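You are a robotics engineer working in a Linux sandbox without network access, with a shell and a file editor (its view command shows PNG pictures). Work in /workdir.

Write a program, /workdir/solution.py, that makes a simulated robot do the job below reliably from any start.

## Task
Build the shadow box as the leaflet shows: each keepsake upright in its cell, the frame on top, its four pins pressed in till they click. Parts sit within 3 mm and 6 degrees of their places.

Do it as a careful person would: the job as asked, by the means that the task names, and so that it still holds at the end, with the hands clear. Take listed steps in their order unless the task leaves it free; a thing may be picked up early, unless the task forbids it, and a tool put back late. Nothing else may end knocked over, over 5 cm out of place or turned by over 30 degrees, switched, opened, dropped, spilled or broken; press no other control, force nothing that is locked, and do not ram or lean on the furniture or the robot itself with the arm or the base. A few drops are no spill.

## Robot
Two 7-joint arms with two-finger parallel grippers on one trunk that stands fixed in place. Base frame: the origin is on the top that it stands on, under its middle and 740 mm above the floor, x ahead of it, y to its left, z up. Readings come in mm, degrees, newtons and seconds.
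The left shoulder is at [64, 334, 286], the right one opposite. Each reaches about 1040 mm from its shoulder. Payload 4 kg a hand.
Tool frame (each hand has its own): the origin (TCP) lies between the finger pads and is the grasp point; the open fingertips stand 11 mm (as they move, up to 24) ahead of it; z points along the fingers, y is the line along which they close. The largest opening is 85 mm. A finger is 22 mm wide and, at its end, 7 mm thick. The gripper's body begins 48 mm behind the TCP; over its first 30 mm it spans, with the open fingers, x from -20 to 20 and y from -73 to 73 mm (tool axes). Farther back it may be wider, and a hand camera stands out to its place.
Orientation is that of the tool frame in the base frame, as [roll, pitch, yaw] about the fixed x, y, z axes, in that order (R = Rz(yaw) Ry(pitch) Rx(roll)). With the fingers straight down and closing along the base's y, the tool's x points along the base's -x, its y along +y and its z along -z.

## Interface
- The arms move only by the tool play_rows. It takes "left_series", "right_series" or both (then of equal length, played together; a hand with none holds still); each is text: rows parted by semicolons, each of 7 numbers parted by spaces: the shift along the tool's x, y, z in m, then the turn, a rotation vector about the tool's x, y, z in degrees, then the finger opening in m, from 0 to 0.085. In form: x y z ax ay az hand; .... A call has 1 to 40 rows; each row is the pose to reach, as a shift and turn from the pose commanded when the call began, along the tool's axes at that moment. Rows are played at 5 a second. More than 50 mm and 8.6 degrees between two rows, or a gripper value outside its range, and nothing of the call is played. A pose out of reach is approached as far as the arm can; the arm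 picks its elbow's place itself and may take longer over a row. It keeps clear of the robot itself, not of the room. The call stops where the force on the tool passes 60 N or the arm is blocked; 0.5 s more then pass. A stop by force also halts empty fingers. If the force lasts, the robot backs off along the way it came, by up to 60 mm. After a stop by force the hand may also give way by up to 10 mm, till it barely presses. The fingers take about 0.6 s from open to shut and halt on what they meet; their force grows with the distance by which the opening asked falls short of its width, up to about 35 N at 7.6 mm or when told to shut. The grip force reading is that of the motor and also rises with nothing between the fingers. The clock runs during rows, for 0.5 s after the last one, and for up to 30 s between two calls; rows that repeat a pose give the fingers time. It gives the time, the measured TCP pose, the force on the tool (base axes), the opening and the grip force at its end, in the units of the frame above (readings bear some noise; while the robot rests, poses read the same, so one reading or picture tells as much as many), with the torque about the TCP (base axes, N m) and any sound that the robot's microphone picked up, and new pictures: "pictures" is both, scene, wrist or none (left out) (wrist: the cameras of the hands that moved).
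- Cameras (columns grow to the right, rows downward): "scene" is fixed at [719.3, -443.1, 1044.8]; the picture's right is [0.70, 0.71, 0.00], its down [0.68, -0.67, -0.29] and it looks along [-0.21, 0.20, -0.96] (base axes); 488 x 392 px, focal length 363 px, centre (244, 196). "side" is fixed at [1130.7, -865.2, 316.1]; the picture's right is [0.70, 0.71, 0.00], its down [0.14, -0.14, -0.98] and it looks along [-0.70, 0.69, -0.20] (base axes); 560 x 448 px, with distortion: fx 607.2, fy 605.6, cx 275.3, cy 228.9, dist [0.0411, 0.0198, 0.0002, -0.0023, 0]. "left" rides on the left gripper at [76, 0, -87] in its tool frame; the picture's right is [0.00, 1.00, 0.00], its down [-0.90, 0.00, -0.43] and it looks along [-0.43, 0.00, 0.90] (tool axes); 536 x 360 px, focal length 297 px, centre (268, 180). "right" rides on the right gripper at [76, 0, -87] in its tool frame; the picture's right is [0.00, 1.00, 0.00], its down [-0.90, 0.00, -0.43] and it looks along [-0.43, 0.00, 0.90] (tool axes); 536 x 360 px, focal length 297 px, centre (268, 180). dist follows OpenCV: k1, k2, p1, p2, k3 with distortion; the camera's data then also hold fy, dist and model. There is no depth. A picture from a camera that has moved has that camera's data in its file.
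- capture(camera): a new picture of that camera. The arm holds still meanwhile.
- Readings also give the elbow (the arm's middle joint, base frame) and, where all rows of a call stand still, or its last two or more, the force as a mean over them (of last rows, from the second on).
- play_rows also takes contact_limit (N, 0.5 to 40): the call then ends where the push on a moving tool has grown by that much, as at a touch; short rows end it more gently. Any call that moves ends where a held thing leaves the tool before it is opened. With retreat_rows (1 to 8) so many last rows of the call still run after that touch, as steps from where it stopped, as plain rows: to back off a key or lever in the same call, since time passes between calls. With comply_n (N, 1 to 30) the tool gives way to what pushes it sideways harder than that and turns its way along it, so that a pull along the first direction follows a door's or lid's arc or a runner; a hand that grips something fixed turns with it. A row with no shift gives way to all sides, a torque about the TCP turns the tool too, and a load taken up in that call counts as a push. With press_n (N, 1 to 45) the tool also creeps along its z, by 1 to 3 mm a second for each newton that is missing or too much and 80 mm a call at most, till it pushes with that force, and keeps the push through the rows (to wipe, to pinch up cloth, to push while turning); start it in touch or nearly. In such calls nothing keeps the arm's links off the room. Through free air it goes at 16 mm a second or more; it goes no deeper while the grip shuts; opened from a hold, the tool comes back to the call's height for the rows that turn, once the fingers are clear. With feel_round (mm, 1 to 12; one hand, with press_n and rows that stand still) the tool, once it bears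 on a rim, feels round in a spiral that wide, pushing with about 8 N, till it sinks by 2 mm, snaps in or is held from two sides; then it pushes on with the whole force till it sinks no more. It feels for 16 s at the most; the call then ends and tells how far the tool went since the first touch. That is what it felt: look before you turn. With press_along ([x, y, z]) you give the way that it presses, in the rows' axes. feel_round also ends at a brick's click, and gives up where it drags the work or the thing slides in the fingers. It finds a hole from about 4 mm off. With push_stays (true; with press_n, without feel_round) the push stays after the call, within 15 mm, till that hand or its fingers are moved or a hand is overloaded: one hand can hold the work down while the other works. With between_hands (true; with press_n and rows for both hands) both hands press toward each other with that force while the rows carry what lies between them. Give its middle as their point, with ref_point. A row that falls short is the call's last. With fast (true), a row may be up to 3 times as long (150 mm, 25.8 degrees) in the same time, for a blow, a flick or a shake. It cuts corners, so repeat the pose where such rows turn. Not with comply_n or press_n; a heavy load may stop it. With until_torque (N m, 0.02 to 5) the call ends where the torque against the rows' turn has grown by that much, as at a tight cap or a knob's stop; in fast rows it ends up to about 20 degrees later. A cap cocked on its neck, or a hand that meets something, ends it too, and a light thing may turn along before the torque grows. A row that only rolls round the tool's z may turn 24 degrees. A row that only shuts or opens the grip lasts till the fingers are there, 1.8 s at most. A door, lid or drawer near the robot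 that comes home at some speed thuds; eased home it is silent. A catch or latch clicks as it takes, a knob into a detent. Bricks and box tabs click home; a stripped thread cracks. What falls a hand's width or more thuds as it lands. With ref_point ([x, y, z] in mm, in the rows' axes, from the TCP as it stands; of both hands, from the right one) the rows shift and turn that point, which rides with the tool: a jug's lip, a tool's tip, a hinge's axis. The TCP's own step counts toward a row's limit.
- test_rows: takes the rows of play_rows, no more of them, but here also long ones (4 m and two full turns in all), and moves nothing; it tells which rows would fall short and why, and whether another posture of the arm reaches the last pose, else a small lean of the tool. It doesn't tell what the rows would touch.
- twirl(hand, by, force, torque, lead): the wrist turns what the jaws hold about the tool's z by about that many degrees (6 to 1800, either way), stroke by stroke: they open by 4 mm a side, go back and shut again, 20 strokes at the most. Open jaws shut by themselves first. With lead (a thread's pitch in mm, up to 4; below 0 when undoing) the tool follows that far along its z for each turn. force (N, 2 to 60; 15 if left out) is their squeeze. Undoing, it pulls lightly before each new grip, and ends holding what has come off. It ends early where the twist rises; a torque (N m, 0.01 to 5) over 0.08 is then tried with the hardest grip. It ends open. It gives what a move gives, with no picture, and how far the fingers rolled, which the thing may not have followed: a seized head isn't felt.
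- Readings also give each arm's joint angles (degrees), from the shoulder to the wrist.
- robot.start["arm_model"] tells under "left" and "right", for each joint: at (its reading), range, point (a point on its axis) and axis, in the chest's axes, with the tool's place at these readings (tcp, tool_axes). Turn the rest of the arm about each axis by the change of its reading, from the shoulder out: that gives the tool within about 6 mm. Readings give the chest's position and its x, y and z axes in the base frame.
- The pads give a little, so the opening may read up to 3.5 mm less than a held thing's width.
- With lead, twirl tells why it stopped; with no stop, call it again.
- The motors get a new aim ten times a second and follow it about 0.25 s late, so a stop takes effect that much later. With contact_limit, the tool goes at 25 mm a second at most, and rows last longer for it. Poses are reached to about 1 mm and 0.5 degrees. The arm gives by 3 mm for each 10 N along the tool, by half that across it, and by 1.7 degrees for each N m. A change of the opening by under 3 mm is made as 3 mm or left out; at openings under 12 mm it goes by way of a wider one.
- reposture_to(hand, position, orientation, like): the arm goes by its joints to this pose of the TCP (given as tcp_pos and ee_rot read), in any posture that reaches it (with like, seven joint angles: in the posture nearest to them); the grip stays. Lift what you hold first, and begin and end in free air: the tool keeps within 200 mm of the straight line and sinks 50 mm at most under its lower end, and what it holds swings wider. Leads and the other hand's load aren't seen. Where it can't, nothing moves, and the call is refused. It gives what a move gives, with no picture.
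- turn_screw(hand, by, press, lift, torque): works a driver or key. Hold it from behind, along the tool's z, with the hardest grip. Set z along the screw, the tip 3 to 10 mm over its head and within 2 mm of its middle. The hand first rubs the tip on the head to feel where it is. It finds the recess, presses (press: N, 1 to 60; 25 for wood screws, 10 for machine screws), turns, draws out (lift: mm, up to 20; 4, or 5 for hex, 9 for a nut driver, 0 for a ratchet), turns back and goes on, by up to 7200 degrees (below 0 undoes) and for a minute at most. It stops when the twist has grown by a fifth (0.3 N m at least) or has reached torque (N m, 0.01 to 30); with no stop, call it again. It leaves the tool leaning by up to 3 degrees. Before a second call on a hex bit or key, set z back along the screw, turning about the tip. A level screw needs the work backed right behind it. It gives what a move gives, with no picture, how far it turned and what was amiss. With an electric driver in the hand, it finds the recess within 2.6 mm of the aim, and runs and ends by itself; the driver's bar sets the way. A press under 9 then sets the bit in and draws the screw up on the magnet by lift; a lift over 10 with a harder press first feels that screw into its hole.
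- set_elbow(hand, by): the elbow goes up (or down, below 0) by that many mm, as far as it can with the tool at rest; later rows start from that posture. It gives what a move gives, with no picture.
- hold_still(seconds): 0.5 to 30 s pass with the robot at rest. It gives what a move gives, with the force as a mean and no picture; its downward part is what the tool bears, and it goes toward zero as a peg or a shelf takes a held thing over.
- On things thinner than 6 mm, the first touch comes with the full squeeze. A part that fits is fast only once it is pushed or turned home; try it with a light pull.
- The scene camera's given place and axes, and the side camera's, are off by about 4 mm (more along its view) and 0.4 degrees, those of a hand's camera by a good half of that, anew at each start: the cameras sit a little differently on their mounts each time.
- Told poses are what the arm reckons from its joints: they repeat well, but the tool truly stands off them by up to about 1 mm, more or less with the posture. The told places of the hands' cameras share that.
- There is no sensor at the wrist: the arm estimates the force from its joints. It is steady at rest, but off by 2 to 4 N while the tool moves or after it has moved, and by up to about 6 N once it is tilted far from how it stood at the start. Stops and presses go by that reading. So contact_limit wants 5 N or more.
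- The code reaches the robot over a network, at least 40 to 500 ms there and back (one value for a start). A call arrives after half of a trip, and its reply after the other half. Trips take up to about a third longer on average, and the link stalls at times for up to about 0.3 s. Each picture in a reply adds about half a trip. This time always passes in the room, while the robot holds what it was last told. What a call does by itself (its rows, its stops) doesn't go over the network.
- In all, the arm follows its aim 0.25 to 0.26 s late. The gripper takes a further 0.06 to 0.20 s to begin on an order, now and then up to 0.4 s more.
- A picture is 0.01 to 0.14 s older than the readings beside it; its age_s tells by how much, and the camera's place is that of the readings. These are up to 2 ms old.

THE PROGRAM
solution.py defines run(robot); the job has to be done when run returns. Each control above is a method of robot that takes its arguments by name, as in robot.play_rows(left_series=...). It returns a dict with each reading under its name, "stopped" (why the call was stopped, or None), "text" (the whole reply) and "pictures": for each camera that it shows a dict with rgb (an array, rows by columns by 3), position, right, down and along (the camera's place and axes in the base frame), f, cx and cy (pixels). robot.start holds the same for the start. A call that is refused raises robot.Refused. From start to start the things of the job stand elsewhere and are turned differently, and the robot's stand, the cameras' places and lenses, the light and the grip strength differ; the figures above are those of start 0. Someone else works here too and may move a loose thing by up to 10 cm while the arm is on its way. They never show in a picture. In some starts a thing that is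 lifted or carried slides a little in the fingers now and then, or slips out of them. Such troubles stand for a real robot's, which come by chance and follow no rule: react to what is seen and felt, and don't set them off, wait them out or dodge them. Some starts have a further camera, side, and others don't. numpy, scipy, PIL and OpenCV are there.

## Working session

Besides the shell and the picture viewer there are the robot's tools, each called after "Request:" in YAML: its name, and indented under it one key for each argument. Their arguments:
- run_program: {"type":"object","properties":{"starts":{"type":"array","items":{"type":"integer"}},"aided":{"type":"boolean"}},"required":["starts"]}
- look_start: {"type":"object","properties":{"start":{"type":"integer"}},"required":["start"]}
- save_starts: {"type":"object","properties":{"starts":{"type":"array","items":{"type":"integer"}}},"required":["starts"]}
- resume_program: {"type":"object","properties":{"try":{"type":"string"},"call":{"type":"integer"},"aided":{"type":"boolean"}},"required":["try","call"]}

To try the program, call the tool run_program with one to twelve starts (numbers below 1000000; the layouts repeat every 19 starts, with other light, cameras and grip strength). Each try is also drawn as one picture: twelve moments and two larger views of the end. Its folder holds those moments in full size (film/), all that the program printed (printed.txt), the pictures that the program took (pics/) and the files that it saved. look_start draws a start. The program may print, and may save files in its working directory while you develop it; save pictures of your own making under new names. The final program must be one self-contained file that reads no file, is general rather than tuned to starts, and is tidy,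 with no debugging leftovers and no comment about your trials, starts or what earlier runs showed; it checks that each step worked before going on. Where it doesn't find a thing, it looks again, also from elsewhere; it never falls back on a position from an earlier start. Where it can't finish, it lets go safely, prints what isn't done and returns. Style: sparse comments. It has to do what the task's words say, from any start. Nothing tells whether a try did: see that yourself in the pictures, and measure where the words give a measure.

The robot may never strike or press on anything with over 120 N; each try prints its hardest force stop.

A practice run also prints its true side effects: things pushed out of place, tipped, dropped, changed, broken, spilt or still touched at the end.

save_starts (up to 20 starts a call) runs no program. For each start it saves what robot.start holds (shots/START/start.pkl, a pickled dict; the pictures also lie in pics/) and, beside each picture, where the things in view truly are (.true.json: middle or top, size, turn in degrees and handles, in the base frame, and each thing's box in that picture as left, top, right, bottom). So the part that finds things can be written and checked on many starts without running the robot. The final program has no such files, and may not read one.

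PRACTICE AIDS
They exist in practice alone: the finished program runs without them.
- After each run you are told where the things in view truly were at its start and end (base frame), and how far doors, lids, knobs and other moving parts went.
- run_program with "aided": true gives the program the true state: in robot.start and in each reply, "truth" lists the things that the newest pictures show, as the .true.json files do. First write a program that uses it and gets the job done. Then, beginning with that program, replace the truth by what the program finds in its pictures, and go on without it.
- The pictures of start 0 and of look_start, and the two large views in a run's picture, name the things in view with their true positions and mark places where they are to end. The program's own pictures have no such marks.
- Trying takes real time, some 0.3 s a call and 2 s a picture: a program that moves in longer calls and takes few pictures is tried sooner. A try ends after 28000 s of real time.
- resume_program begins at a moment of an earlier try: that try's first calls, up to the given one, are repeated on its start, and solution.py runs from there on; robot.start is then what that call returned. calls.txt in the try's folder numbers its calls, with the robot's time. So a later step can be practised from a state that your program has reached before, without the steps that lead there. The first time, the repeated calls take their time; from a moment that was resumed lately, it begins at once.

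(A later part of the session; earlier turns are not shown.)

```bash
cd /workdir && cat src/f_job.py
```

```text
# ---------------------------------------------------------------- the job

class Job(Bench):

    def __init__(self, robot):
        super().__init__(robot)
        self.rack = None
        self.pressed = self.laid = 0

    def steps(self):
        return [("finding the case", self.begin),
                ("setting up the left camera", partial(self.calibrate, self.left)),
                ("setting up the right camera", partial(self.calibrate, self.right)),
                ("finding the kit", self.survey),
                *(("a long divider", partial(self.fit_divider, LONG, shift(0, y))) for y in (GROOVE_Y, -GROOVE_Y)),
                *(("a short divider", partial(self.fit_divider, SHORT, shift(x) @ turn(z=90))) for x in (GROOVE_X, -GROOVE_X)),
                *(("the " + tile.name, partial(self.fit_tile, tile, cell)) for tile, cell in zip(TILES, CELLS)),
                ("the frame", self.fit_frame),
                *(("a pin", self.fit_pin) for _ in HOLES)]

    def begin(self):
        self.left.move(at_height(self.left.aim, 380))
        self.left.reposture(PARKED["left"])
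        self.right.reposture(READY["right"])
        self.working = self.right
        self.find_case()
        self.find_board([self.views[0], self.views[1]])

    def survey(self):
        list(self.scan([k for k in range(4) if k not in self.views]))
        self.find_board([self.views[0], self.views[1]])
        racks = search(RACK, [self.views[2], self.views[3]], BENCH, RACK_TOP - 8, 2., range(-90, 90, 3))
        self.rack = np.median([T[:3, 3] for T in racks], 0)
        log('rack', self.rack)

    # ---- dividers

    def find_divider(self, length):
        for yaw, distance in ((270, 220), (90, 220), (270, 320), (90, 320)):
            view = self.look_at(self.rack, distance, [yaw], -3, 150)
            self.mask(view, self.rack)
            found = standing_dividers(view, around(shift(*self.rack), distance / 2))
            log('dividers', [(n, info(T)) for n, T in found])
            for n, T in found:
                if n == length and not covers(Box(self.case, 99, 87), T[:3, 3]):
                    return T
        raise Setback("it is not to be seen")

    def fit_divider(self, length, slot):
        arm, part = self.right, Divider(length)
        self.use(arm)
        standing = self.find_divider(length)
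        grasp = shift(length / 2 - 75, 0, -11) @ pointing(180, 20) @ shift(z=-fingertip(3))
        standing = min((standing @ turn(z=a) for a in (0, 180)), key=lambda T: self.effort(arm, T @ grasp))
        arm.travel(raised(standing @ grasp, 30), self.carry, 18)
        fit = Fit(Divider(length, 18), [arm.look()], standing, [1, 2, .1, .1, .1, 1])
        log('  seen', between(standing, fit.pose), fit.share, fit.count)
        if fit.share < 0.35:
            raise Setback("it is no longer where it was")
        self.take(fit.pose @ grasp, 3, 15, bulky=True)
        arm.move(raised(arm.aim, 14), stride=6)
        slot = min((slot @ turn(z=a) for a in (0, 180)),
                   key=lambda S: self.effort(arm, self.case @ S @ grasp) + abs(between(standing, self.case @ S)[5]) / 180)
        held = inv(grasp)
        for attempt in range(6):
            held = self.square_up(held, pose(slot[:3, 3] * 3.16, slot[:3, :3]))
            held = self.hover(slot @ shift(-5, 7, 32), held, part)
            if self.lower_divider(self.case @ slot, held, (-1) ** attempt):
                return self.release(16)
            arm.move(at_height(arm.aim, self.carry), stride=4)
        raise Setback("it does not go into its grooves")

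    def square_up(self, held, wall):
        """Presses the divider flat on a wall of the case, as it may have slid or turned in the fingers."""
        arm = self.working
        self.hover(wall @ shift(z=26 + 18), held)
        if arm.move(self.case @ wall @ shift(z=26 - 12) @ inv(held), stride=3, contact_limit=12):
            raise Setback("it does not come down on the case")
        st(arm, 'on wall %.1f' % ((arm.at @ held)[2, 3] - RIM - 26))
        pressed = raised(arm.aim, -4)
        arm.play([pressed @ shift(z=18) @ turn(y=a) @ shift(z=-18) for a in (0, 2.4, 2.4, -2, -2, 1.5, 1.5, -1, -1, .5, 0, 0)])
        st(arm, 'rocked %.1f' % ((arm.at @ held)[2, 3] - RIM - 26))
        arm.play([raised(arm.at, -0.7)] * 2)
        st(arm, 'eased %.1f' % ((arm.at @ held)[2, 3] - RIM - 26))
        held = inv(arm.at) @ levelled(arm.at @ held, RIM + 26)
        arm.move(raised(arm.aim, 7), stride=4)
        return held

    def lower_divider(self, slot, held, side):
        """Rolled, one bottom edge finds both grooves and draws the loose case into line."""
        arm = self.working

        def tool(across, height, roll):
            return slot @ shift(0, side * across, height) @ turn(-side * roll) @ shift(0, -side * 1.5, 26) @ inv(held)

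        arm.move(tool(-0.3, 2, 14))
        arm.through([tool(0.3, -1.5, 14), tool(3, -2.2, 14), tool(3, -2.6, 7), tool(2.6, -3.6, 0)], 0.8, 1.5)
        st(arm, 'entered')
        if arm.at[2, 3] - arm.aim[2, 3] > 1.8:
            return False
        arm.through([tool(1.9, -6, 0)], 0.8, 1.5)
        arm.move(tool(1.9, -31.5, 0), stride=2, contact_limit=8)
        st(arm, 'down %.1f' % ((arm.at @ held)[2, 3] - WALL))
        return (arm.at @ held)[2, 3] < WALL + 1.5

    # ---- tiles

    def best_of(self, fits):
        """Score and pose of a tile's best match; it counts less if it floats, or where a close look found nothing."""
        def score(fit):
            gap = min(p[2] - self.level(p) for p in apply(fit.pose, Tile.bodies[0]))
            missed = any(apart(fit.pose, T) < 15 for T in self.false)
            return fit.score / (1 + (max(0, gap - 3) / 4) ** 2) * (0.6 if missed else 1)

        return max(((score(fit), fit.pose) for fit in fits), key=lambda match: match[0], default=(0, None))

    def locate(self, tile):
        """From the views at hand, or else in the free cells and then all over the bench."""
        slack = [5, 5, 1, 1, 1, 8]
        score, T = self.best_of(fit for view in self.views.values() for fit in tile.spot(view, BENCH, [9], 2., slack))
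        log('  located', info(T) if score else None, score)
        if score > 0.4:
            return T
        self.use(self.right)
        view, fits = self.look_at_case(230), []
        for cell in CELLS[TILES.index(tile):]:
            if tile.likest([view], tile.both_ways(self.case @ cell))[0] > 0.5 and (T := self.inspect(tile, cell)) is not None:
                return T
        for view in chain([view], self.scan((0, 2, 4, 1, 5, 3))):
            fits += tile.spot(view, BENCH, [9, 36], 2., slack)
            score, T = self.best_of(fits)
            log('  located', info(T), score)
            if score > 0.45:
                break
        if score < 0.22:
            raise Setback("it is not to be seen")
        return T

    def takes(self, tile, T):
        for arm, grasp in product((self.right, self.left), tile.grasps):
            cost = grasp.cost + 0.5 * (arm is self.left) + 0.3 * (arm is not self.working) + self.effort(arm, T @ grasp.pose)
            if cost < np.inf:
                yield cost + self.clash(T @ grasp.pose, grasp.width + 8), arm, grasp

    def setting(self, arm, grasp, cell):
        """The cost of setting a tile in the cell with this grasp, and the tool's poses for it."""
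        goals = [self.case @ P @ grasp.pose for P in (entry(cell, 0, 0, 10), cell)]
        return fouling(cell, cell @ grasp.pose, grasp.width + 4) / 10 + max(self.effort(arm, T) for T in goals), goals

    def ways_to_cell(self, tile, cell, T):
        options = []
        for cost, arm, grasp in self.takes(tile, T):
            effort, goals = self.setting(arm, grasp, cell)
            options.append((cost + effort, arm, grasp, [T @ grasp.pose] + goals))
        return options

    def afloat(self, T, view):
        """A plate that a grip has narrowed looks farther away, as if it had sunk into its ground."""
        z = min(self.level(p) for p in apply(T, Tile.bodies[0])) + 2.5
        return T if T[2, 3] > z - 1.5 else flat(*view.point_at(view.project(T[:3, 3]), z), yaw_of(T))

    def see_tile(self, tile, T):
        """The tile's pose in a fresh view from close by, where it was last seen at T."""
        view, slack, in_case = self.working.look(), [3, 3, 4, 8, 8, 6], self.level(T[:3, 3]) == self.case[2, 3]
        self.mask(view, T[:3, 3])
        self.false = [P for P in self.false if apart(P, T) > 15]
        fits = [tile.match([view], T, slack)]
        if self.best_of(fits)[0] < 0.6:
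            fits += tile.spot(view, around(T, 70), [T[2, 3] - 5, T[2, 3] + 3], 1., slack)
        score, seen = self.best_of(fits)
        log('  seen', info(seen), score)
        if score > (0.25 if in_case else 0.48):
            return tile.nearest(seen if in_case else self.afloat(seen, view), T)
        if in_case and tile.likest([view], [T])[0] > 0.6:
            return T
        self.false.append(T)
        raise Setback("it is no longer where it was")

    def take_tile(self, tile, T, ways):
        """Takes the tile by the best of the ways that there are from its pose; tells the grasp and the tool's goal."""
        for _ in range(5):
            grasp, goals = self.choose(ways(T))
            arm, over = self.working, raised(goals[0], 35)
            arm.travel(over, self.carry if apart(over, arm.aim) > 30 else 0, 70)
            before, T = T, self.see_tile(tile, T)
            change = between(before, T)
            if norm(change[:3]) < 5 and norm(change[3:]) < 5:
                play = next((play for play in (12, 8) if self.clash(T @ grasp.pose, grasp.width + play) == 0), 5)
                self.take(T @ grasp.pose, grasp.width, play, tile.squeeze)
                return grasp, goals[-1]
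        raise Setback("its place cannot be made out")

    def bring_near(self, tile, cell, T):
        """A tile that no hand takes to its cell with ease is first laid out on the board. Tells its pose."""
        direct = min((way[0] for way in self.ways_to_cell(tile, cell, T)), default=np.inf) + len(self.failed)
        if direct < 4:
            return T
        spots = self.bare_spots(next(self.scan([0])), 42)
        easy = sorted(((grasp.cost + self.setting(arm, grasp, cell)[0], arm, grasp)
                       for arm, grasp in product((self.right, self.left), tile.grasps)), key=lambda way: way[0])[:6]
        ends = [(min(cost + self.effort(arm, P @ grasp.pose) for cost, arm, grasp in easy), P)
                for P in (flat(x, y, z + 2.5, yaw) for (x, y, z), yaw in product(spots, range(0, 360, 30)))]

        def ways(T):
            return self.transfers(T, self.takes(tile, T), ends)

        log('  relay', direct, min((way[0] for way in ways(T)), default=np.inf), np.array(spots).round().tolist())
        if min((way[0] for way in ways(T)), default=np.inf) > direct - 1:
            return T
        grasp, goal = self.take_tile(tile, T, ways)
        self.lay(goal)
        return goal @ inv(grasp.pose)

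    def set_tile(self, tile, cell, grasp):
        """One corner dips into the cell and slides into the cell's corner; the tile is levelled there and lowered."""
        def tool(place, opening=grasp.width):
            T = place @ inv(held)
            return self.case @ raised(T, fouling(cell, T, opening))

        arm, held = self.working, inv(grasp.pose)
        for _ in range(5):
            held = self.hover(entry(cell, -3.5, 13, 10), held, tile)
            arm.move(tool(entry(cell, -3.5, 3, 10)), stride=3)
            arm.through([tool(entry(cell, *stop)) for stop in ((-3.5, -6.5, 10), (3.5, -6.5, 10), (2, -6.5, 10), (2, -7, 0))], 1.5, 2)
            st(arm, 'entered')
            if arm.at[2, 3] - arm.aim[2, 3] < 2:
                low = at_height(entry(cell, 2, 0, 0), cell[2, 3] + 0.5) @ inv(held)
                drop = fouling(cell, raised(cell, 0.5) @ inv(held), grasp.width + 4)
                goal = self.case @ raised(low, min(drop, 16))
                arm.move(goal, stride=3, contact_limit=6)
                st(arm, 'down %.0f, short by %.1f' % (drop, arm.at[2, 3] - goal[2, 3]))
                if (arm.at @ held)[2, 3] < max(WALL - 12, (goal @ held)[2, 3] + 3):
                    return self.release(grasp.width + 4)
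            arm.move(raised(arm.aim, 22), stride=3)
        raise Setback("it does not go into its cell")

    def inspect(self, tile, cell):
        """The pose in which the tile has come to rest in this cell, or None."""
        view = self.look_at((self.case @ cell)[:3, 3], 170)
        if not self.see_case(view):
            self.regain_case(view)
            view = self.look_at((self.case @ cell)[:3, 3], 170)
        likeness, T = tile.in_cell(view, self.case @ cell)
        log('  rests', between(self.case @ cell, T), likeness)
        return T if likeness > 0.5 else None

    def fit_tile(self, tile, cell):
        def seated(T):
            return norm(between(self.case @ cell, tile.nearest(T, self.case @ cell))) < 6

        T = self.locate(tile)
        for _ in range(3):
            if not seated(T):
                T = self.bring_near(tile, cell, T)
                self.set_tile(tile, cell, self.take_tile(tile, T, partial(self.ways_to_cell, tile, cell))[0])
            T = self.inspect(tile, cell)
            if T is None:
                break
            if seated(T):
                return
        raise Setback("it does not lie flat in its cell")

    # ---- frame

    def find_frame(self):
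        for view in self.scan((3, 2, 0, 4)):
            fit = FRAME.spot(view, BENCH, (27, 49, 15))
            log('frame', info(fit.pose), fit.score)
            if fit.score > 0.4:
                self.use(self.right)
                view = self.look_at(fit.pose[:3, 3], 265, lean=15, row=140)
                fit = FRAME.match(view, fit.pose, [4, 4, 3, 2, 2, 3])
                log('frame', info(fit.pose), fit.score)
                if fit.score > 0.4:
                    return view, fit.pose
        raise Setback("it is not to be seen")

    def take_frame(self):
        """Takes the frame by one rail; tells the grasp and the frame's seat in the case's axes."""
        view, T = self.find_frame()
        arm, options = self.right, []
        for grasp, a in product(FRAME.grasps, (0, 180)):
            goals = [T @ grasp.pose, self.case @ flat(0, 0, 12, a) @ grasp.pose]
            cost = grasp.cost + sum(self.effort(arm, goal) for goal in goals) + self.clash(goals[0], 27)
            options.append((cost + norm(between(*goals)[3:]) / 90, arm, grasp, goals))
        grasp, goals = self.choose(options)
        arm.travel(raised(goals[0], 25), self.carry, 85)
        close = arm.look()
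        if Fit(FRAME, [close], T, [1, 1, .5, .2, .2, .5]).share < 0.5:
            raise Setback("it is no longer where it was")
        self.take(Fit(FRAME, [close, view], T, [2, 2, 1, .5, .5, 2]).pose @ grasp.pose, grasp.width, 11, bulky=True)
        return grasp, inv(self.case) @ goals[1] @ inv(grasp.pose)

    def fit_frame(self):
        """Tilted a little, one corner of the lip finds its corner of the case first."""
        grasp, seat = self.take_frame()
        arm = self.working
        rail, ahead = np.round(grasp.pose[:2, 3] / 90), np.round(grasp.pose[:2, 0])
        held = self.hover(seat @ shift(*(35 * ahead - 24 * rail), 20), inv(grasp.pose), FRAME)
        x, y = rail + ahead
        corner = shift(86 * x, 74 * y, -15)
        stops = [self.case @ seat @ shift(x * toward, y * toward, height) @ corner @ turn(-y * tilt, x * tilt) @ inv(held @ corner)
                 for toward, height, tilt in ((-2.5, 14, 1.5), (-2.5, 6, 1.5), (-2.5, 1.2, 1.5), (1.5, 1.2, 1.5), (0.5, 0.5, 0), (0, -0.5, 0))]
        arm.through(stops[:2], 6, 2)
        arm.through(stops[2:], 0.8, 0.4)
        st(arm, 'down')
        self.release(grasp.width + 11)
        view = self.look_at(self.case[:3, 3], 250, lean=15, row=140)
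        fit = FRAME.match(view, self.case @ shift(z=12), [3, 3, 2, 1.5, 1.5, 2])
        heights = apply(fit.pose, lifted(HOLES, 0))[:, 2]
        log('  frame on', between(self.case, fit.pose), fit.score, heights)
        if fit.score < 0.4 or heights.max() > RIM + 13.5 or apart(fit.pose, self.case) > 8:
            raise Setback("it does not sit in the case")
        self.top, self.height, self.case = FRAME, heights.mean(), levelled(fit.pose, RIM)
        self.carry = 120.

    # ---- pins

    def footing(self, point):
        """The height of what a pin's head lies on; beside the board it could not lie so near the edge."""
        return max(self.level(point), BOARD_TOP * covers(Box(self.board, 128, 145), point))

    def pin_views(self):
        """The glass comes last, as brass keepsakes show through it."""
        for view in self.scan((0, 1, 4, 5, 2, 3)):
            view.hide(apply(self.case, prism(rectangle(200, 176), -RIM, 25)))
            yield view
        self.use(self.right)
        yield self.look_at_case(200)

    def find_pin(self):
        """A loose pin as seen from close by, and that view."""
        views = self.pin_views()
        while True:
            while not self.loose:
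                view = next(views, None)
                if view is None:
                    self.false = []
                    raise Setback("no loose pin is to be seen")
                self.loose = [fit for fit in pins_in(view, BENCH, self.footing) if all(apart(fit.pose, T) > 12 for T in self.false)]
                log('pins', [(f.stance, *f.pose[:3, 3].round().tolist(), round(heading_of(f.pose)), round(float(f.score), 2)) for f in self.loose])
            fit = self.loose.pop(0)
            self.false.append(fit.pose)
            self.plan_pin(fit)
            close, view = self.look_at_pin(fit)
            if close:
                self.false.pop()
                return close, view

    def look_at_pin(self, fit):
        view = self.look_at(apply(fit.pose, (0, 0, 2)), 130, lean=10)
        found = pins_in(view, around(fit.pose, 30), self.footing)
        log('  close', [(f.stance, *f.pose[:3, 3].round(1).tolist(), round(heading_of(f.pose)), round(float(f.score), 2)) for f in found])
        return min((f for f in found if f.score > 0.55), key=lambda f: apart(f.pose, fit.pose), default=None), view

    def plan_pin(self, fit):
        """A grasp that brings the pin to a free hole, or one that lays it out for such a grasp."""
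        T, both = fit.pose, (self.right, self.left)
        others = [Box(levelled(other.pose, other.pose[2, 3] + 12), 10, 10) for other in self.loose if apart(other.pose, T) > 8]
        holes = [(0, self.case @ flat(*HOLES[k], 22, a)) for k in range(4) if k not in self.pinned for a in range(0, 360, 20)]

        def takes(arms, grasps):
            costs = [grasp.cost + 3 * self.clash(T @ grasp.pose, grasp.width + 4, others) for grasp in grasps]
            for arm in arms:
                ways = ((costs[k] + (arm is self.left) + self.effort(arm, T @ grasps[k].pose), arm, grasps[k])
                        for k in np.argsort(costs))
                yield from islice((way for way in ways if way[0] < np.inf), 60)

        if fit.stance == "standing":
            options = self.transfers(T, takes(both, grasps_round(shift(z=-1.1), (0, -10, -20, 10))), holes, self.outward)
        elif fit.stance == "upended":
            toppling = [(cost, raised(P, 2) @ shift(z=5.5) @ turn(y=-50) @ shift(z=-5.5)) for cost, P in self.layouts()]
            options = self.transfers(T, takes(both, grasps_round(upended((0, 0, 6.5)), (20, -20))), toppling)
        else:
            yaws = [wrap(yaw_of(P) - heading_of(T), 90) for P in (self.board, self.case)]
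            options = (self.transfers(T, takes(both[:1], grasps_to_insert()), holes, self.outward)
                       + self.transfers(T, takes(both, grasps_to_shift(yaws)), self.layouts()))
        return self.choose(options)

    def outward(self, T):
        """From 0, where the hand's camera faces the case's middle, to 1."""
        facing = apply(T, (0, 0, 20)) - apply(T, (76, 0, -87))
        return (1 - unit(facing[:2]) @ unit((self.case - T)[:2, 3])) / 2

    def layouts(self):
        """Costs and poses of a pin laid on the board for the right hand."""
        spots = [apply(self.board, (x, y, 6.5)) for x, y in product((20, 60), (-40, 0, 40))]
        spot = max(spots, key=lambda p: min([60] + [norm(p - fit.pose[:3, 3]) for fit in self.loose]) + p[0] / 10)
        grasp = grasps_to_insert()[0].pose
        return [(4 + 6 * self.laid + self.effort(self.right, P @ grasp), P) for P in (lying(spot, a) for a in range(0, 360, 30))]

    def take_pin(self, fit, view):
        """Tells the pin's pose in the hand and where it is to go."""
        grasp, goals = self.plan_pin(fit)
        arm, pin, T = self.working, fit.part, fit.pose
        arm.travel(raised(goals[0], 30), self.carry, 60)
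        close = arm.look()
        self.mask(close, T[:3, 3], behind=False)
        if close.colours(apply(T, np.vstack(pin.bodies)))[1].mean() > 0.5:
            slack = [.5, 2, 2, 5, 3, .1] if fit.stance == "lying" else [2, 2, .5, .1, .1, .1]
            T = Fit(pin, [view, close] if view.arm is arm else [close], T, slack, (6, 3, 2, 2)).pose
            log('  two views', between(fit.pose, T), pin.overlap(close, brass_in(close), T))
            if pin.overlap(close, brass_in(close), T) < 0.4:
                raise Setback("it is no longer where it was")
        resting = lying(apply(T, (0, 0, 5.5)), heading_of(T)) if fit.stance == "lying" else at_height(T, fit.pose[2, 3])
        gripped = self.take(resting @ grasp.pose, grasp.width, 5, squeeze=grasp.width - 4, least=9)
        return inv(gripped) @ T, goals[1] @ inv(grasp.pose)

    def see_hole(self, k, view):
        hole = at_height(self.case, self.height) @ shift(*HOLES[k])
        fit = Fit(HOLE, [view], hole, [2, 2, .01, .01, .01, .01], (6, 3, 2))
        log('  hole', between(hole, fit.pose)[:2], fit.share, fit.count)
        if fit.share < 0.7 or fit.count < 6.5 or apart(fit.pose, hole) > 3:
            return False
        self.case = shift(*(fit.pose - hole)[:2, 3]) @ self.case
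        return True

    def insert_pin(self, held, end):
        arm, end = self.working, inv(self.case) @ end
        k = norm(HOLES - end[:2, 3], axis=1).argmin()
        square = turn(z=-np.degrees(np.arctan2(held[1, 0], held[1, 1])))
        held, touching = held @ square, flat(*HOLES[k], self.height - RIM + 19, yaw_of(end)) @ square
        for _ in range(3):
            held = self.hover(raised(touching, 14), held, LYING, partial(self.see_hole, k))
            if self.feel_for_hole(self.case @ touching @ inv(held), held):
                self.pinned.append(k)
                return self.release(22)
        raise Setback("it does not go into its hole")

    def feel_for_hole(self, goal, held):
        """One camera leaves the tip's distance in doubt; where the tip misses, the height of the touch settles it."""
        def sinks(T):
            arm.move(raised(T, 5), stride=4)
            arm.move(raised(T, -6), stride=1.2, contact_limit=7)
            st(arm, 'peck %.1f' % (T[2, 3] - arm.at[2, 3]))
            return arm.at[2, 3] < T[2, 3] - 4.5

        arm = self.working
        sight = apply(goal @ held, (0, 0, -19)) - apply(goal, arm.mount[:3, 3])
        x, y = unit(sight[:2])
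        for along, across in ((0, 0), (0, 0), (2.2, 0), (-2.2, 0), (0, 2.2), (0, -2.2), (4.4, 0), (-4.4, 0)):
            T = shift(x * along - y * across, y * along + x * across) @ goal
            if sinks(T):
                arm.move(raised(T, -13), stride=1.5, contact_limit=12)
                st(arm, 'in %.1f' % (T[2, 3] - arm.at[2, 3]))
                return True
            early = arm.at[2, 3] + 0.7 - goal[2, 3]
            if abs(early) > 6:
                raise Setback("it does not sit in the fingers as it should")
            if along == across == 0:
                goal = shift(*sight * early / sight[2]) @ goal
            arm.move(raised(arm.aim, 5), stride=3)
        return False

    def press_pin(self, k):
        """Shut fingers press the head down, harder step by step, till it clicks."""
        arm = self.working
        ways = [shift(*HOLES[k], self.height - RIM + 12) @ pointing(yaw) @ shift(z=-fingertip(0)) for yaw in range(0, 360, 20)]
        home = min(ways, key=lambda T: self.effort(arm, self.case @ T) + 2 * self.outward(self.case @ T)
                   + norm(between(arm.aim, self.case @ T)[3:]) / 200)
        arm.move(at_height(arm.aim, max(arm.aim[2, 3], 120)), 0)
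        self.hover(raised(home, 36))
        home = self.case @ home
        arm.move(raised(home, 16), stride=6)
        for depth in range(8, 33, 3):
            arm.play(arm.line(raised(home, -depth), stride=2) + [raised(home, -depth)] * 2)
            left, clicked = arm.at[2, 3] - home[2, 3], "snap" in arm.reply["text"]
            st(arm, 'pressed %.1f' % left)
            if clicked or left < 0.5 or arm.force[2] > 48 or arm.reply["stopped"]:
                break
        arm.move(raised(home, 30), stride=4)
        if left < -4 and not clicked:
            self.pinned.remove(k)
            raise Setback("it is not in its hole")
        if left >= 0.5 and not clicked:
            raise Setback("it does not click")

    def fit_pin(self):
        for _ in range(4):
            if len(self.pinned) > self.pressed:
                self.press_pin(self.pinned[-1])
                self.pressed, self.laid = self.pressed + 1, 0
                return
            fit, view = self.find_pin()
            held, end = self.take_pin(fit, view)
            if tilt_of(end) < 45:
                self.insert_pin(held, end)
            else:
                self.lay(end @ inv(held))
                self.laid += 1
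                fit.stance, fit.pose = "lying", lying(apply(end, (0, 0, 5.5)), heading_of(end))
                self.loose.insert(0, fit)
        raise Setback("it cannot be brought to a hole")


def succeeds(robot, name, task):
    try:
        task()
        return True
    except (Setback, robot.Refused, ValueError, cv2.error) as setback:
        print(f"{name}: {setback}")
        log('SETBACK', name, setback, '' if isinstance(setback, Setback) else 'BUG ' + traceback.format_exc())
        return False


def work(job, steps):
    robot, failures = job.robot, 0
    while steps and failures < 6:
        log('STEP', steps[0][0], job.working.reply['time'])
        if succeeds(robot, *steps[0]):
            steps, failures, job.failed, job.planned, job.false = steps[1:], 0, [], [], []
            checkpoint(job, len(steps))
        else:
            failures += 1
            succeeds(robot, "clearing the hand", job.recover)
    succeeds(robot, "raising the hand", job.rest)
    print("Not done: " + ", ".join(name for name, _ in steps) if steps else "The shadow box is built.")


def run(robot):
    job = Job(robot)
    work(job, job.steps())
```

```bash
cd /workdir && cat src/e_bench.py
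```

```text
# ---------------------------------------------------------------- the bench

STATIONS = [("right", READY["right"], 85), ("right", READY["right"], 0),
            ("right", shift(560, -180, 330) @ pointing(180, 20), 85),
            ("right", shift(750, -180, 330) @ pointing(180, 20), 85),
            ("left", shift(260, -60, 310) @ pointing(90, 20), 85),
            ("left", shift(260, 100, 330) @ pointing(90, 20), 85)]
Box = namedtuple("Box", "top x y")


def around(T, by):
    return T[0, 3] - by, T[0, 3] + by, T[1, 3] - by, T[1, 3] + by


def covers(box, point):
    return (np.abs(apply(inv(box.top), point)[:2]) < (box.x, box.y)).all()


class Bench:
    """The two arms, what they have seen, and where the case stands."""

    def __init__(self, robot):
        self.robot = robot
        self.left, self.right = Arm(robot, "left"), Arm(robot, "right")
        self.working = self.right
        self.posts = np.array([self.left.chain.points[0, :2], self.right.chain.points[0, :2], (0, 0)])
        self.views = {}
        self.case = self.board = self.source = None
        self.top, self.height, self.carry = CASE, RIM, 92.
        self.pinned, self.loose = [], []
        self.planned, self.failed, self.false = [], [], []

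    def use(self, arm):
        """Only one arm is over the bench at a time, and it begins untwisted."""
        if arm is not self.working:
            self.rest()
            self.working.reposture(PARKED[self.working.side])
            self.working = arm
            arm.reposture(READY[arm.side])
        elif abs(arm.q[2]) > 60:
            log('  reposture', arm.side, arm.q)
            self.rest()
            arm.reposture(READY[arm.side])

    # ---- room to move

    def boxes(self):
        """The board, its bar, the case and the frame's rails: the middle of the top, half length and half width."""
        rails = [Box(at_height(self.case, self.height) @ shift(x, y), width / 2, height / 2)
                 for x, y, width, height in (FRAME.rails if self.top is FRAME else ())]
        return [Box(self.board, 125, 142), Box(self.board @ shift(0, 122.5, BAR_TOP - BOARD_TOP), 100, 12),
                Box(self.case, 99, 87)] + rails

    def level(self, point):
        return max([0] + [box.top[2, 3] for box in self.boxes() if covers(box, point)])

    def clash(self, T, opening, others=()):
        """How deep the open fingers would reach into what stands about."""
        corners = apply(T, finger_corners(opening))
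        depth = 0.
        for top, x, y in chain(self.boxes(), others):
            p = apply(inv(top), corners)
            depth = max(depth, np.min([x + 1 - np.abs(p[:, 0]), y + 1 - np.abs(p[:, 1]), -p[:, 2]], 0).max())
        return depth

    def effort(self, arm, T):
        """Strain, and nearness of the hand to the robot's posts, the bench, what borders it and the pins that are in."""
        guards = apply(T, GUARD[:, :3])
        gaps = norm(guards[:, None, :2] - self.posts, axis=2) - GUARD[:, 3:] - 52
        gap = (gaps + np.maximum(guards[:, 2:] - 380, 0)).min()
        centres, radii = guards[:len(HAND)], HAND[:, 3]
        low = 50 - (centres[:, 2] - radii).min()
        back = (centres[:, 1] + radii - 0.5 * centres[:, 2])[centres[:, 0] + radii > 240].max(initial=0)
        beyond = (centres[:, 0] + radii - 850)[centres[:, 2] - radii < 220].max(initial=0)
        heads = min([30] + [(norm(centres - apply(self.case, (*HOLES[k], 20)), axis=1) - radii).min() for k in self.pinned])
        if gap < 0 or low > 25:
            return np.inf
        return arm.chain.strain(T) + max(0, 20 - gap) / 6 + max(0, low) / 4 + back / 25 + beyond / 20 + (30 - heads) / 6

    def transfers(self, T, takes, ends, extra=lambda tool: 0):
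        """Options for a thing at T: the cheapest takes (cost, arm, grasp), each with its cheapest ends (cost, pose)."""
        options = []
        for cost, arm, grasp in sorted((take for take in takes if take[0] < np.inf), key=lambda take: take[0])[:8]:
            tools = [P @ grasp.pose for _, P in ends]
            costs = [cost + end[0] + self.effort(arm, tool) + extra(tool) for end, tool in zip(ends, tools)]
            options += [(costs[k], arm, grasp, [T @ grasp.pose, tools[k]]) for k in np.argsort(costs)[:2]]
        return options

    def choose(self, options):
        """Of options (cost, arm, grasp, goals), the cheapest that the robot can reach; what has failed costs more."""
        def price(option):
            return option[0] + 3 * sum(norm(between(T, option[3][0])) < 14 for T in self.failed)

        options = sorted((option for option in options if option[0] < np.inf), key=price)
        self.planned = [option[3][0] for option in options[:1]]
        for arm in dict.fromkeys(option[1] for option in options):
            self.use(arm)
            best, least = None, np.inf
            for option in [option for option in options if option[1] is arm][:8]:
                grasp, goals = option[2:]
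                cost = price(option) + (arm.detour(goals, self.carry, grasp.width + 8) if price(option) < least else 0)
                if cost < least:
                    best, least = (grasp, goals), cost
            if best:
                log('  plan', arm.side, least, best[0].cost, best[0].width)
                self.planned = best[1][:1]
                return best
        raise Setback("it is out of reach")

    # ---- looking

    def scan(self, order=range(len(STATIONS))):
        """Fresh views of the bench, from one place after another."""
        for k in order:
            side, station, opening = STATIONS[k]
            arm = getattr(self, side)
            self.use(arm)
            arm.travel(station, self.carry + 60, exactly=False)
            arm.grip(opening)
            self.views[k] = arm.look()
            if k == 0 and self.board is not None:
                self.find_board([self.views[k]])
            yield self.views[k]

    def hidden(self, point, eye):
        return any(self.level(p) > p[2] for p in point + np.arange(3, 45, 3)[:, None] * unit(eye - point))

    def vantage(self, arm, point, distance, yaws, lean, row):
        """A pose with a clear sight of the point, swung about it as far as the arm's reach asks."""
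        x, y = unit(point[:2] - arm.chain.points[0, :2])
        best, least = None, np.inf
        for swing in (0, -8, 8, -16, 16, -24, 24, -32, 32):
            for yaw in yaws if abs(swing) / 10 < least else ():
                T = arm.camera_on(point, distance, turn(-y * swing, x * swing) @ pointing(yaw, lean), row)
                cost = self.effort(arm, T) + abs(swing) / 10 + norm(between(arm.aim, T)[3:]) / 200
                cost += self.clash(raised(T, -14), 85) if T[2, 3] < 90 else 0
                if cost < least and cost + 2 * (hidden := self.hidden(point, apply(T, arm.mount[:3, 3]))) < least:
                    best, least = T, cost + 2 * hidden
        if best is None:
            raise Setback("its place cannot be looked at")
        return best

    def look_at(self, point, distance, yaws=range(0, 360, 30), lean=20, row=130, opening=85):
        arm = self.working
        arm.travel(self.vantage(arm, point, distance, yaws, lean, row), self.carry, opening, exactly=False)
        return arm.look()

    def mask(self, view, point, behind=True):
        """Hides the bar and the case in a view of a point beside them; if asked, also where they stand behind it."""
        for top, x, y in self.boxes()[1:3]:
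            p, eye = apply(inv(top), [point, view.pose[:3, 3]])[:, :2]
            outside = np.abs(p) > (x, y)
            if outside.any() and (behind or not (outside & (eye * np.sign(p) > (x, y))).any()):
                view.hide(apply(top, prism(rectangle(2 * x, 2 * y), 10 - top[2, 3], 0)), margin=1)

    def bare_spots(self, view, radius):
        """A few places on the board with so much bare wood round them, or as much as there is."""
        grid = area_grid((-125, 125, -142, 110), 2.)
        points = apply(self.board, lifted(grid.reshape(-1, 2), 0))
        colours, seen = view.colours(points)
        bare = (alike(colours, np.median(colours[seen], 0), 1.3) > 0.5) & seen
        room = 2 * distance_transform_edt(np.pad(bare.reshape(grid.shape[:2]), 1))[1:-1, 1:-1].ravel()
        spots = []
        for point in sorted(points[room >= min(radius, room.max() - 2)], key=lambda p: -p[0] - 0.3 * p[1]):
            if len(spots) < 4 and all(norm(point - spot) > 40 for spot in spots):
                spots.append(point)
        return spots

    def find_case(self):
        for _ in self.scan():
            if len(self.views) >= 4:
                views = list(self.views.values())
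                fits = [Fit(CASE, views, guess, [9, 9, 1, .05, .05, 4])
                        for guess in search(CASE, views, BENCH, RIM, 3., range(-45, 135, 2), 5)]
                best = max(fits, key=lambda f: f.count)
                log('case', info(best.pose), best.share)
                if best.share > 0.4:
                    self.case = levelled(best.pose, RIM)
                    return
        raise Setback("it is not to be seen")

    def find_board(self, views):
        guesses = search(BOARD, views, BENCH, BOARD_TOP, 3., range(-44, 45, 2))
        best = max((Fit(BOARD, views, guess, [9, 9, .1, .05, .05, 4]) for guess in guesses), key=lambda f: f.count)
        log('board', info(best.pose), best.share, best.count)
        if best.share > 0.5 or self.board is None:
            self.board = levelled(best.pose, BOARD_TOP)

    def calibrate(self, arm):
        self.use(arm)
        ahead = 180 + arm.chain.bearing(self.case @ DOWN)
        self.look_at_case(260, [ahead])
        views = [self.look_at(self.case[:3, 3], distance, [ahead + yaw], lean, 140)
                 for yaw, lean, distance in ((0, 10, 240), (80, 0, 220), (-80, 0, 220), (20, -15, 200))]
        case = levelled(calibrate(arm, CASE, views, levelled(self.case, RIM)), RIM)
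        fits = [Fit(CASE, [view], case, [2, 2, 1, .05, .05, 1], (4, 2)) for view in views]
        log('calibrated', info(case), between(np.eye(4), arm.correction), [(round(float(f.share), 2), round(apart(f.pose, case), 2)) for f in fits])
        if any(fit.share < 0.6 or apart(fit.pose, case) > 1.5 for fit in fits):
            arm.correction = np.eye(4)
            raise Setback("the views of the case do not agree")
        self.case, arm.gain = case, arm.gain * CASE.balance(views, case)

    def see_case(self, view, within=0):
        """Follows the case in this view, or searches for it within that many mm. False if too little of it shows."""
        for k in self.pinned:
            view.hide(apply(self.case, prism(disc(8, *HOLES[k]), 10, 36)))
        fit = Fit(self.top, [view], levelled(self.case, self.height), [3, 3, 0.7, .05, .05, 2])
        if within and fit.share < 0.8:
            yaws = yaw_of(self.case) + np.arange(-60, 61, 2)
            for guess in search(self.top, [view], around(self.case, within), self.height, 2., yaws, 3):
                other = Fit(self.top, [view], guess, [5, 5, 0.7, .05, .05, 3])
                fit = other if other.count > 1.15 * fit.count else fit
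        log('  case moved', between(self.case, raised(fit.pose, RIM - self.height))[[0, 1, 2, 5]], fit.share, fit.count, fit.doubt[[0, 1, 5]])
        if fit.share < 0.7 or fit.count < (80 if within else 25) or fit.doubt[:2].max() > 0.5:
            return False
        self.case = raised(fit.pose, RIM - self.height)
        return True

    def regain_case(self, view, hidden=lambda view: None):
        """Finds the case anew in wider views than this one."""
        for distance, swing in ((270, 0), (340, 0), (400, 0), (340, 50), (340, -50)):
            yaw = yaw_of(view.tool @ DOWN) + swing
            wide = self.look_at(self.case[:3, 3], distance, [yaw, yaw - 60, yaw + 60], 15, 110, None)
            hidden(wide)
            if self.see_case(wide, 240):
                return
        raise Setback("the case is not to be seen")

    def look_at_case(self, distance, yaws=range(0, 360, 30)):
        view = self.look_at(self.case[:3, 3], distance, yaws, 15, 140)
        if not self.see_case(view):
            self.regain_case(view)
            view = self.look_at(self.case[:3, 3], distance, yaws, 15, 140)
        return view

    # ---- handling

    def take(self, goal, width, play, squeeze=9., bulky=False, least=None):
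        """Down round a thing of this width, with so much play between the fingers, and up with it."""
        arm = self.working
        arm.move(raised(goal, 22), width + play, stride=6)
        if not arm.move(goal, stride=4, contact_limit=8):
            st(arm, 'in the way')
            if norm(between(arm.at, goal)) > 4:
                raise Setback("something is in the way of the fingers")
        found = arm.grip(width - squeeze)
        st(arm, 'gripped')
        if not (arm.holds() and (least or max(width - 4.5, width / 2)) < found < width + 2):
            raise Setback("it was not gripped")
        self.source, gripped, arm.bulky = arm.aim, arm.at, bulky
        if not arm.rise(arm.aim[2, 3] + 16, 4):
            raise Setback("it did not come up")
        return gripped

    def hover(self, place, held=np.eye(4), part=None, check=None):
        """Brings a held part to a place in the case's axes, sees both at once, and tells its pose in the hand."""
        def hide_part(view):
            for body in part.bodies if part else ():
                view.hide(apply(view.tool @ held, body))

        arm, steady = self.working, False
        for _ in range(5):
            before, goal = self.case, self.case @ place @ inv(held)
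            arm.travel(goal, self.carry if apart(goal, arm.aim) > 70 else 0)
            view = arm.look()
            if part:
                fit = part.in_hand(view, held)
                log('  in hand', between(view.tool @ held, fit.pose), fit.share, fit.count, arm.width)
                if fit.share < 0.4:
                    raise Setback("it does not sit in the fingers as it should")
                held = inv(view.tool) @ fit.pose
            hide_part(view)
            if not ((check and check(view)) or self.see_case(view) or steady):
                self.regain_case(view, hide_part)
                steady = norm(between(before, self.case)) < 2
            elif norm(between(before, self.case)) < 4:
                return held
        raise Setback("the case does not stay in sight")

    def release(self, opening):
        arm = self.working
        arm.grip(opening)
        self.source, arm.bulky = None, False
        arm.rise(max(arm.aim[2, 3] + 25, 80), 6)

    def lay(self, goal):
        arm = self.working
        arm.travel(raised(goal, 14), self.carry)
        arm.move(goal, stride=2, contact_limit=6)
        st(arm, 'laid')
        self.release(arm.width + 8)

    def recover(self):
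        """Puts back what is still held, clears the hand and forgets where the loose things were."""
        arm = self.working
        st(arm, 'recover')
        self.views, self.loose = {}, []
        self.failed, self.planned = self.failed + self.planned, []
        if self.source is not None and arm.holds():
            if apart(arm.aim, self.source) > 5:
                arm.travel(raised(self.source, 16), self.carry)
            arm.move(self.source, stride=2, contact_limit=6)
        self.release(max(arm.width + 5, arm.opening))

    def rest(self):
        self.working.travel(READY[self.working.side], self.carry + 60, exactly=False)
```

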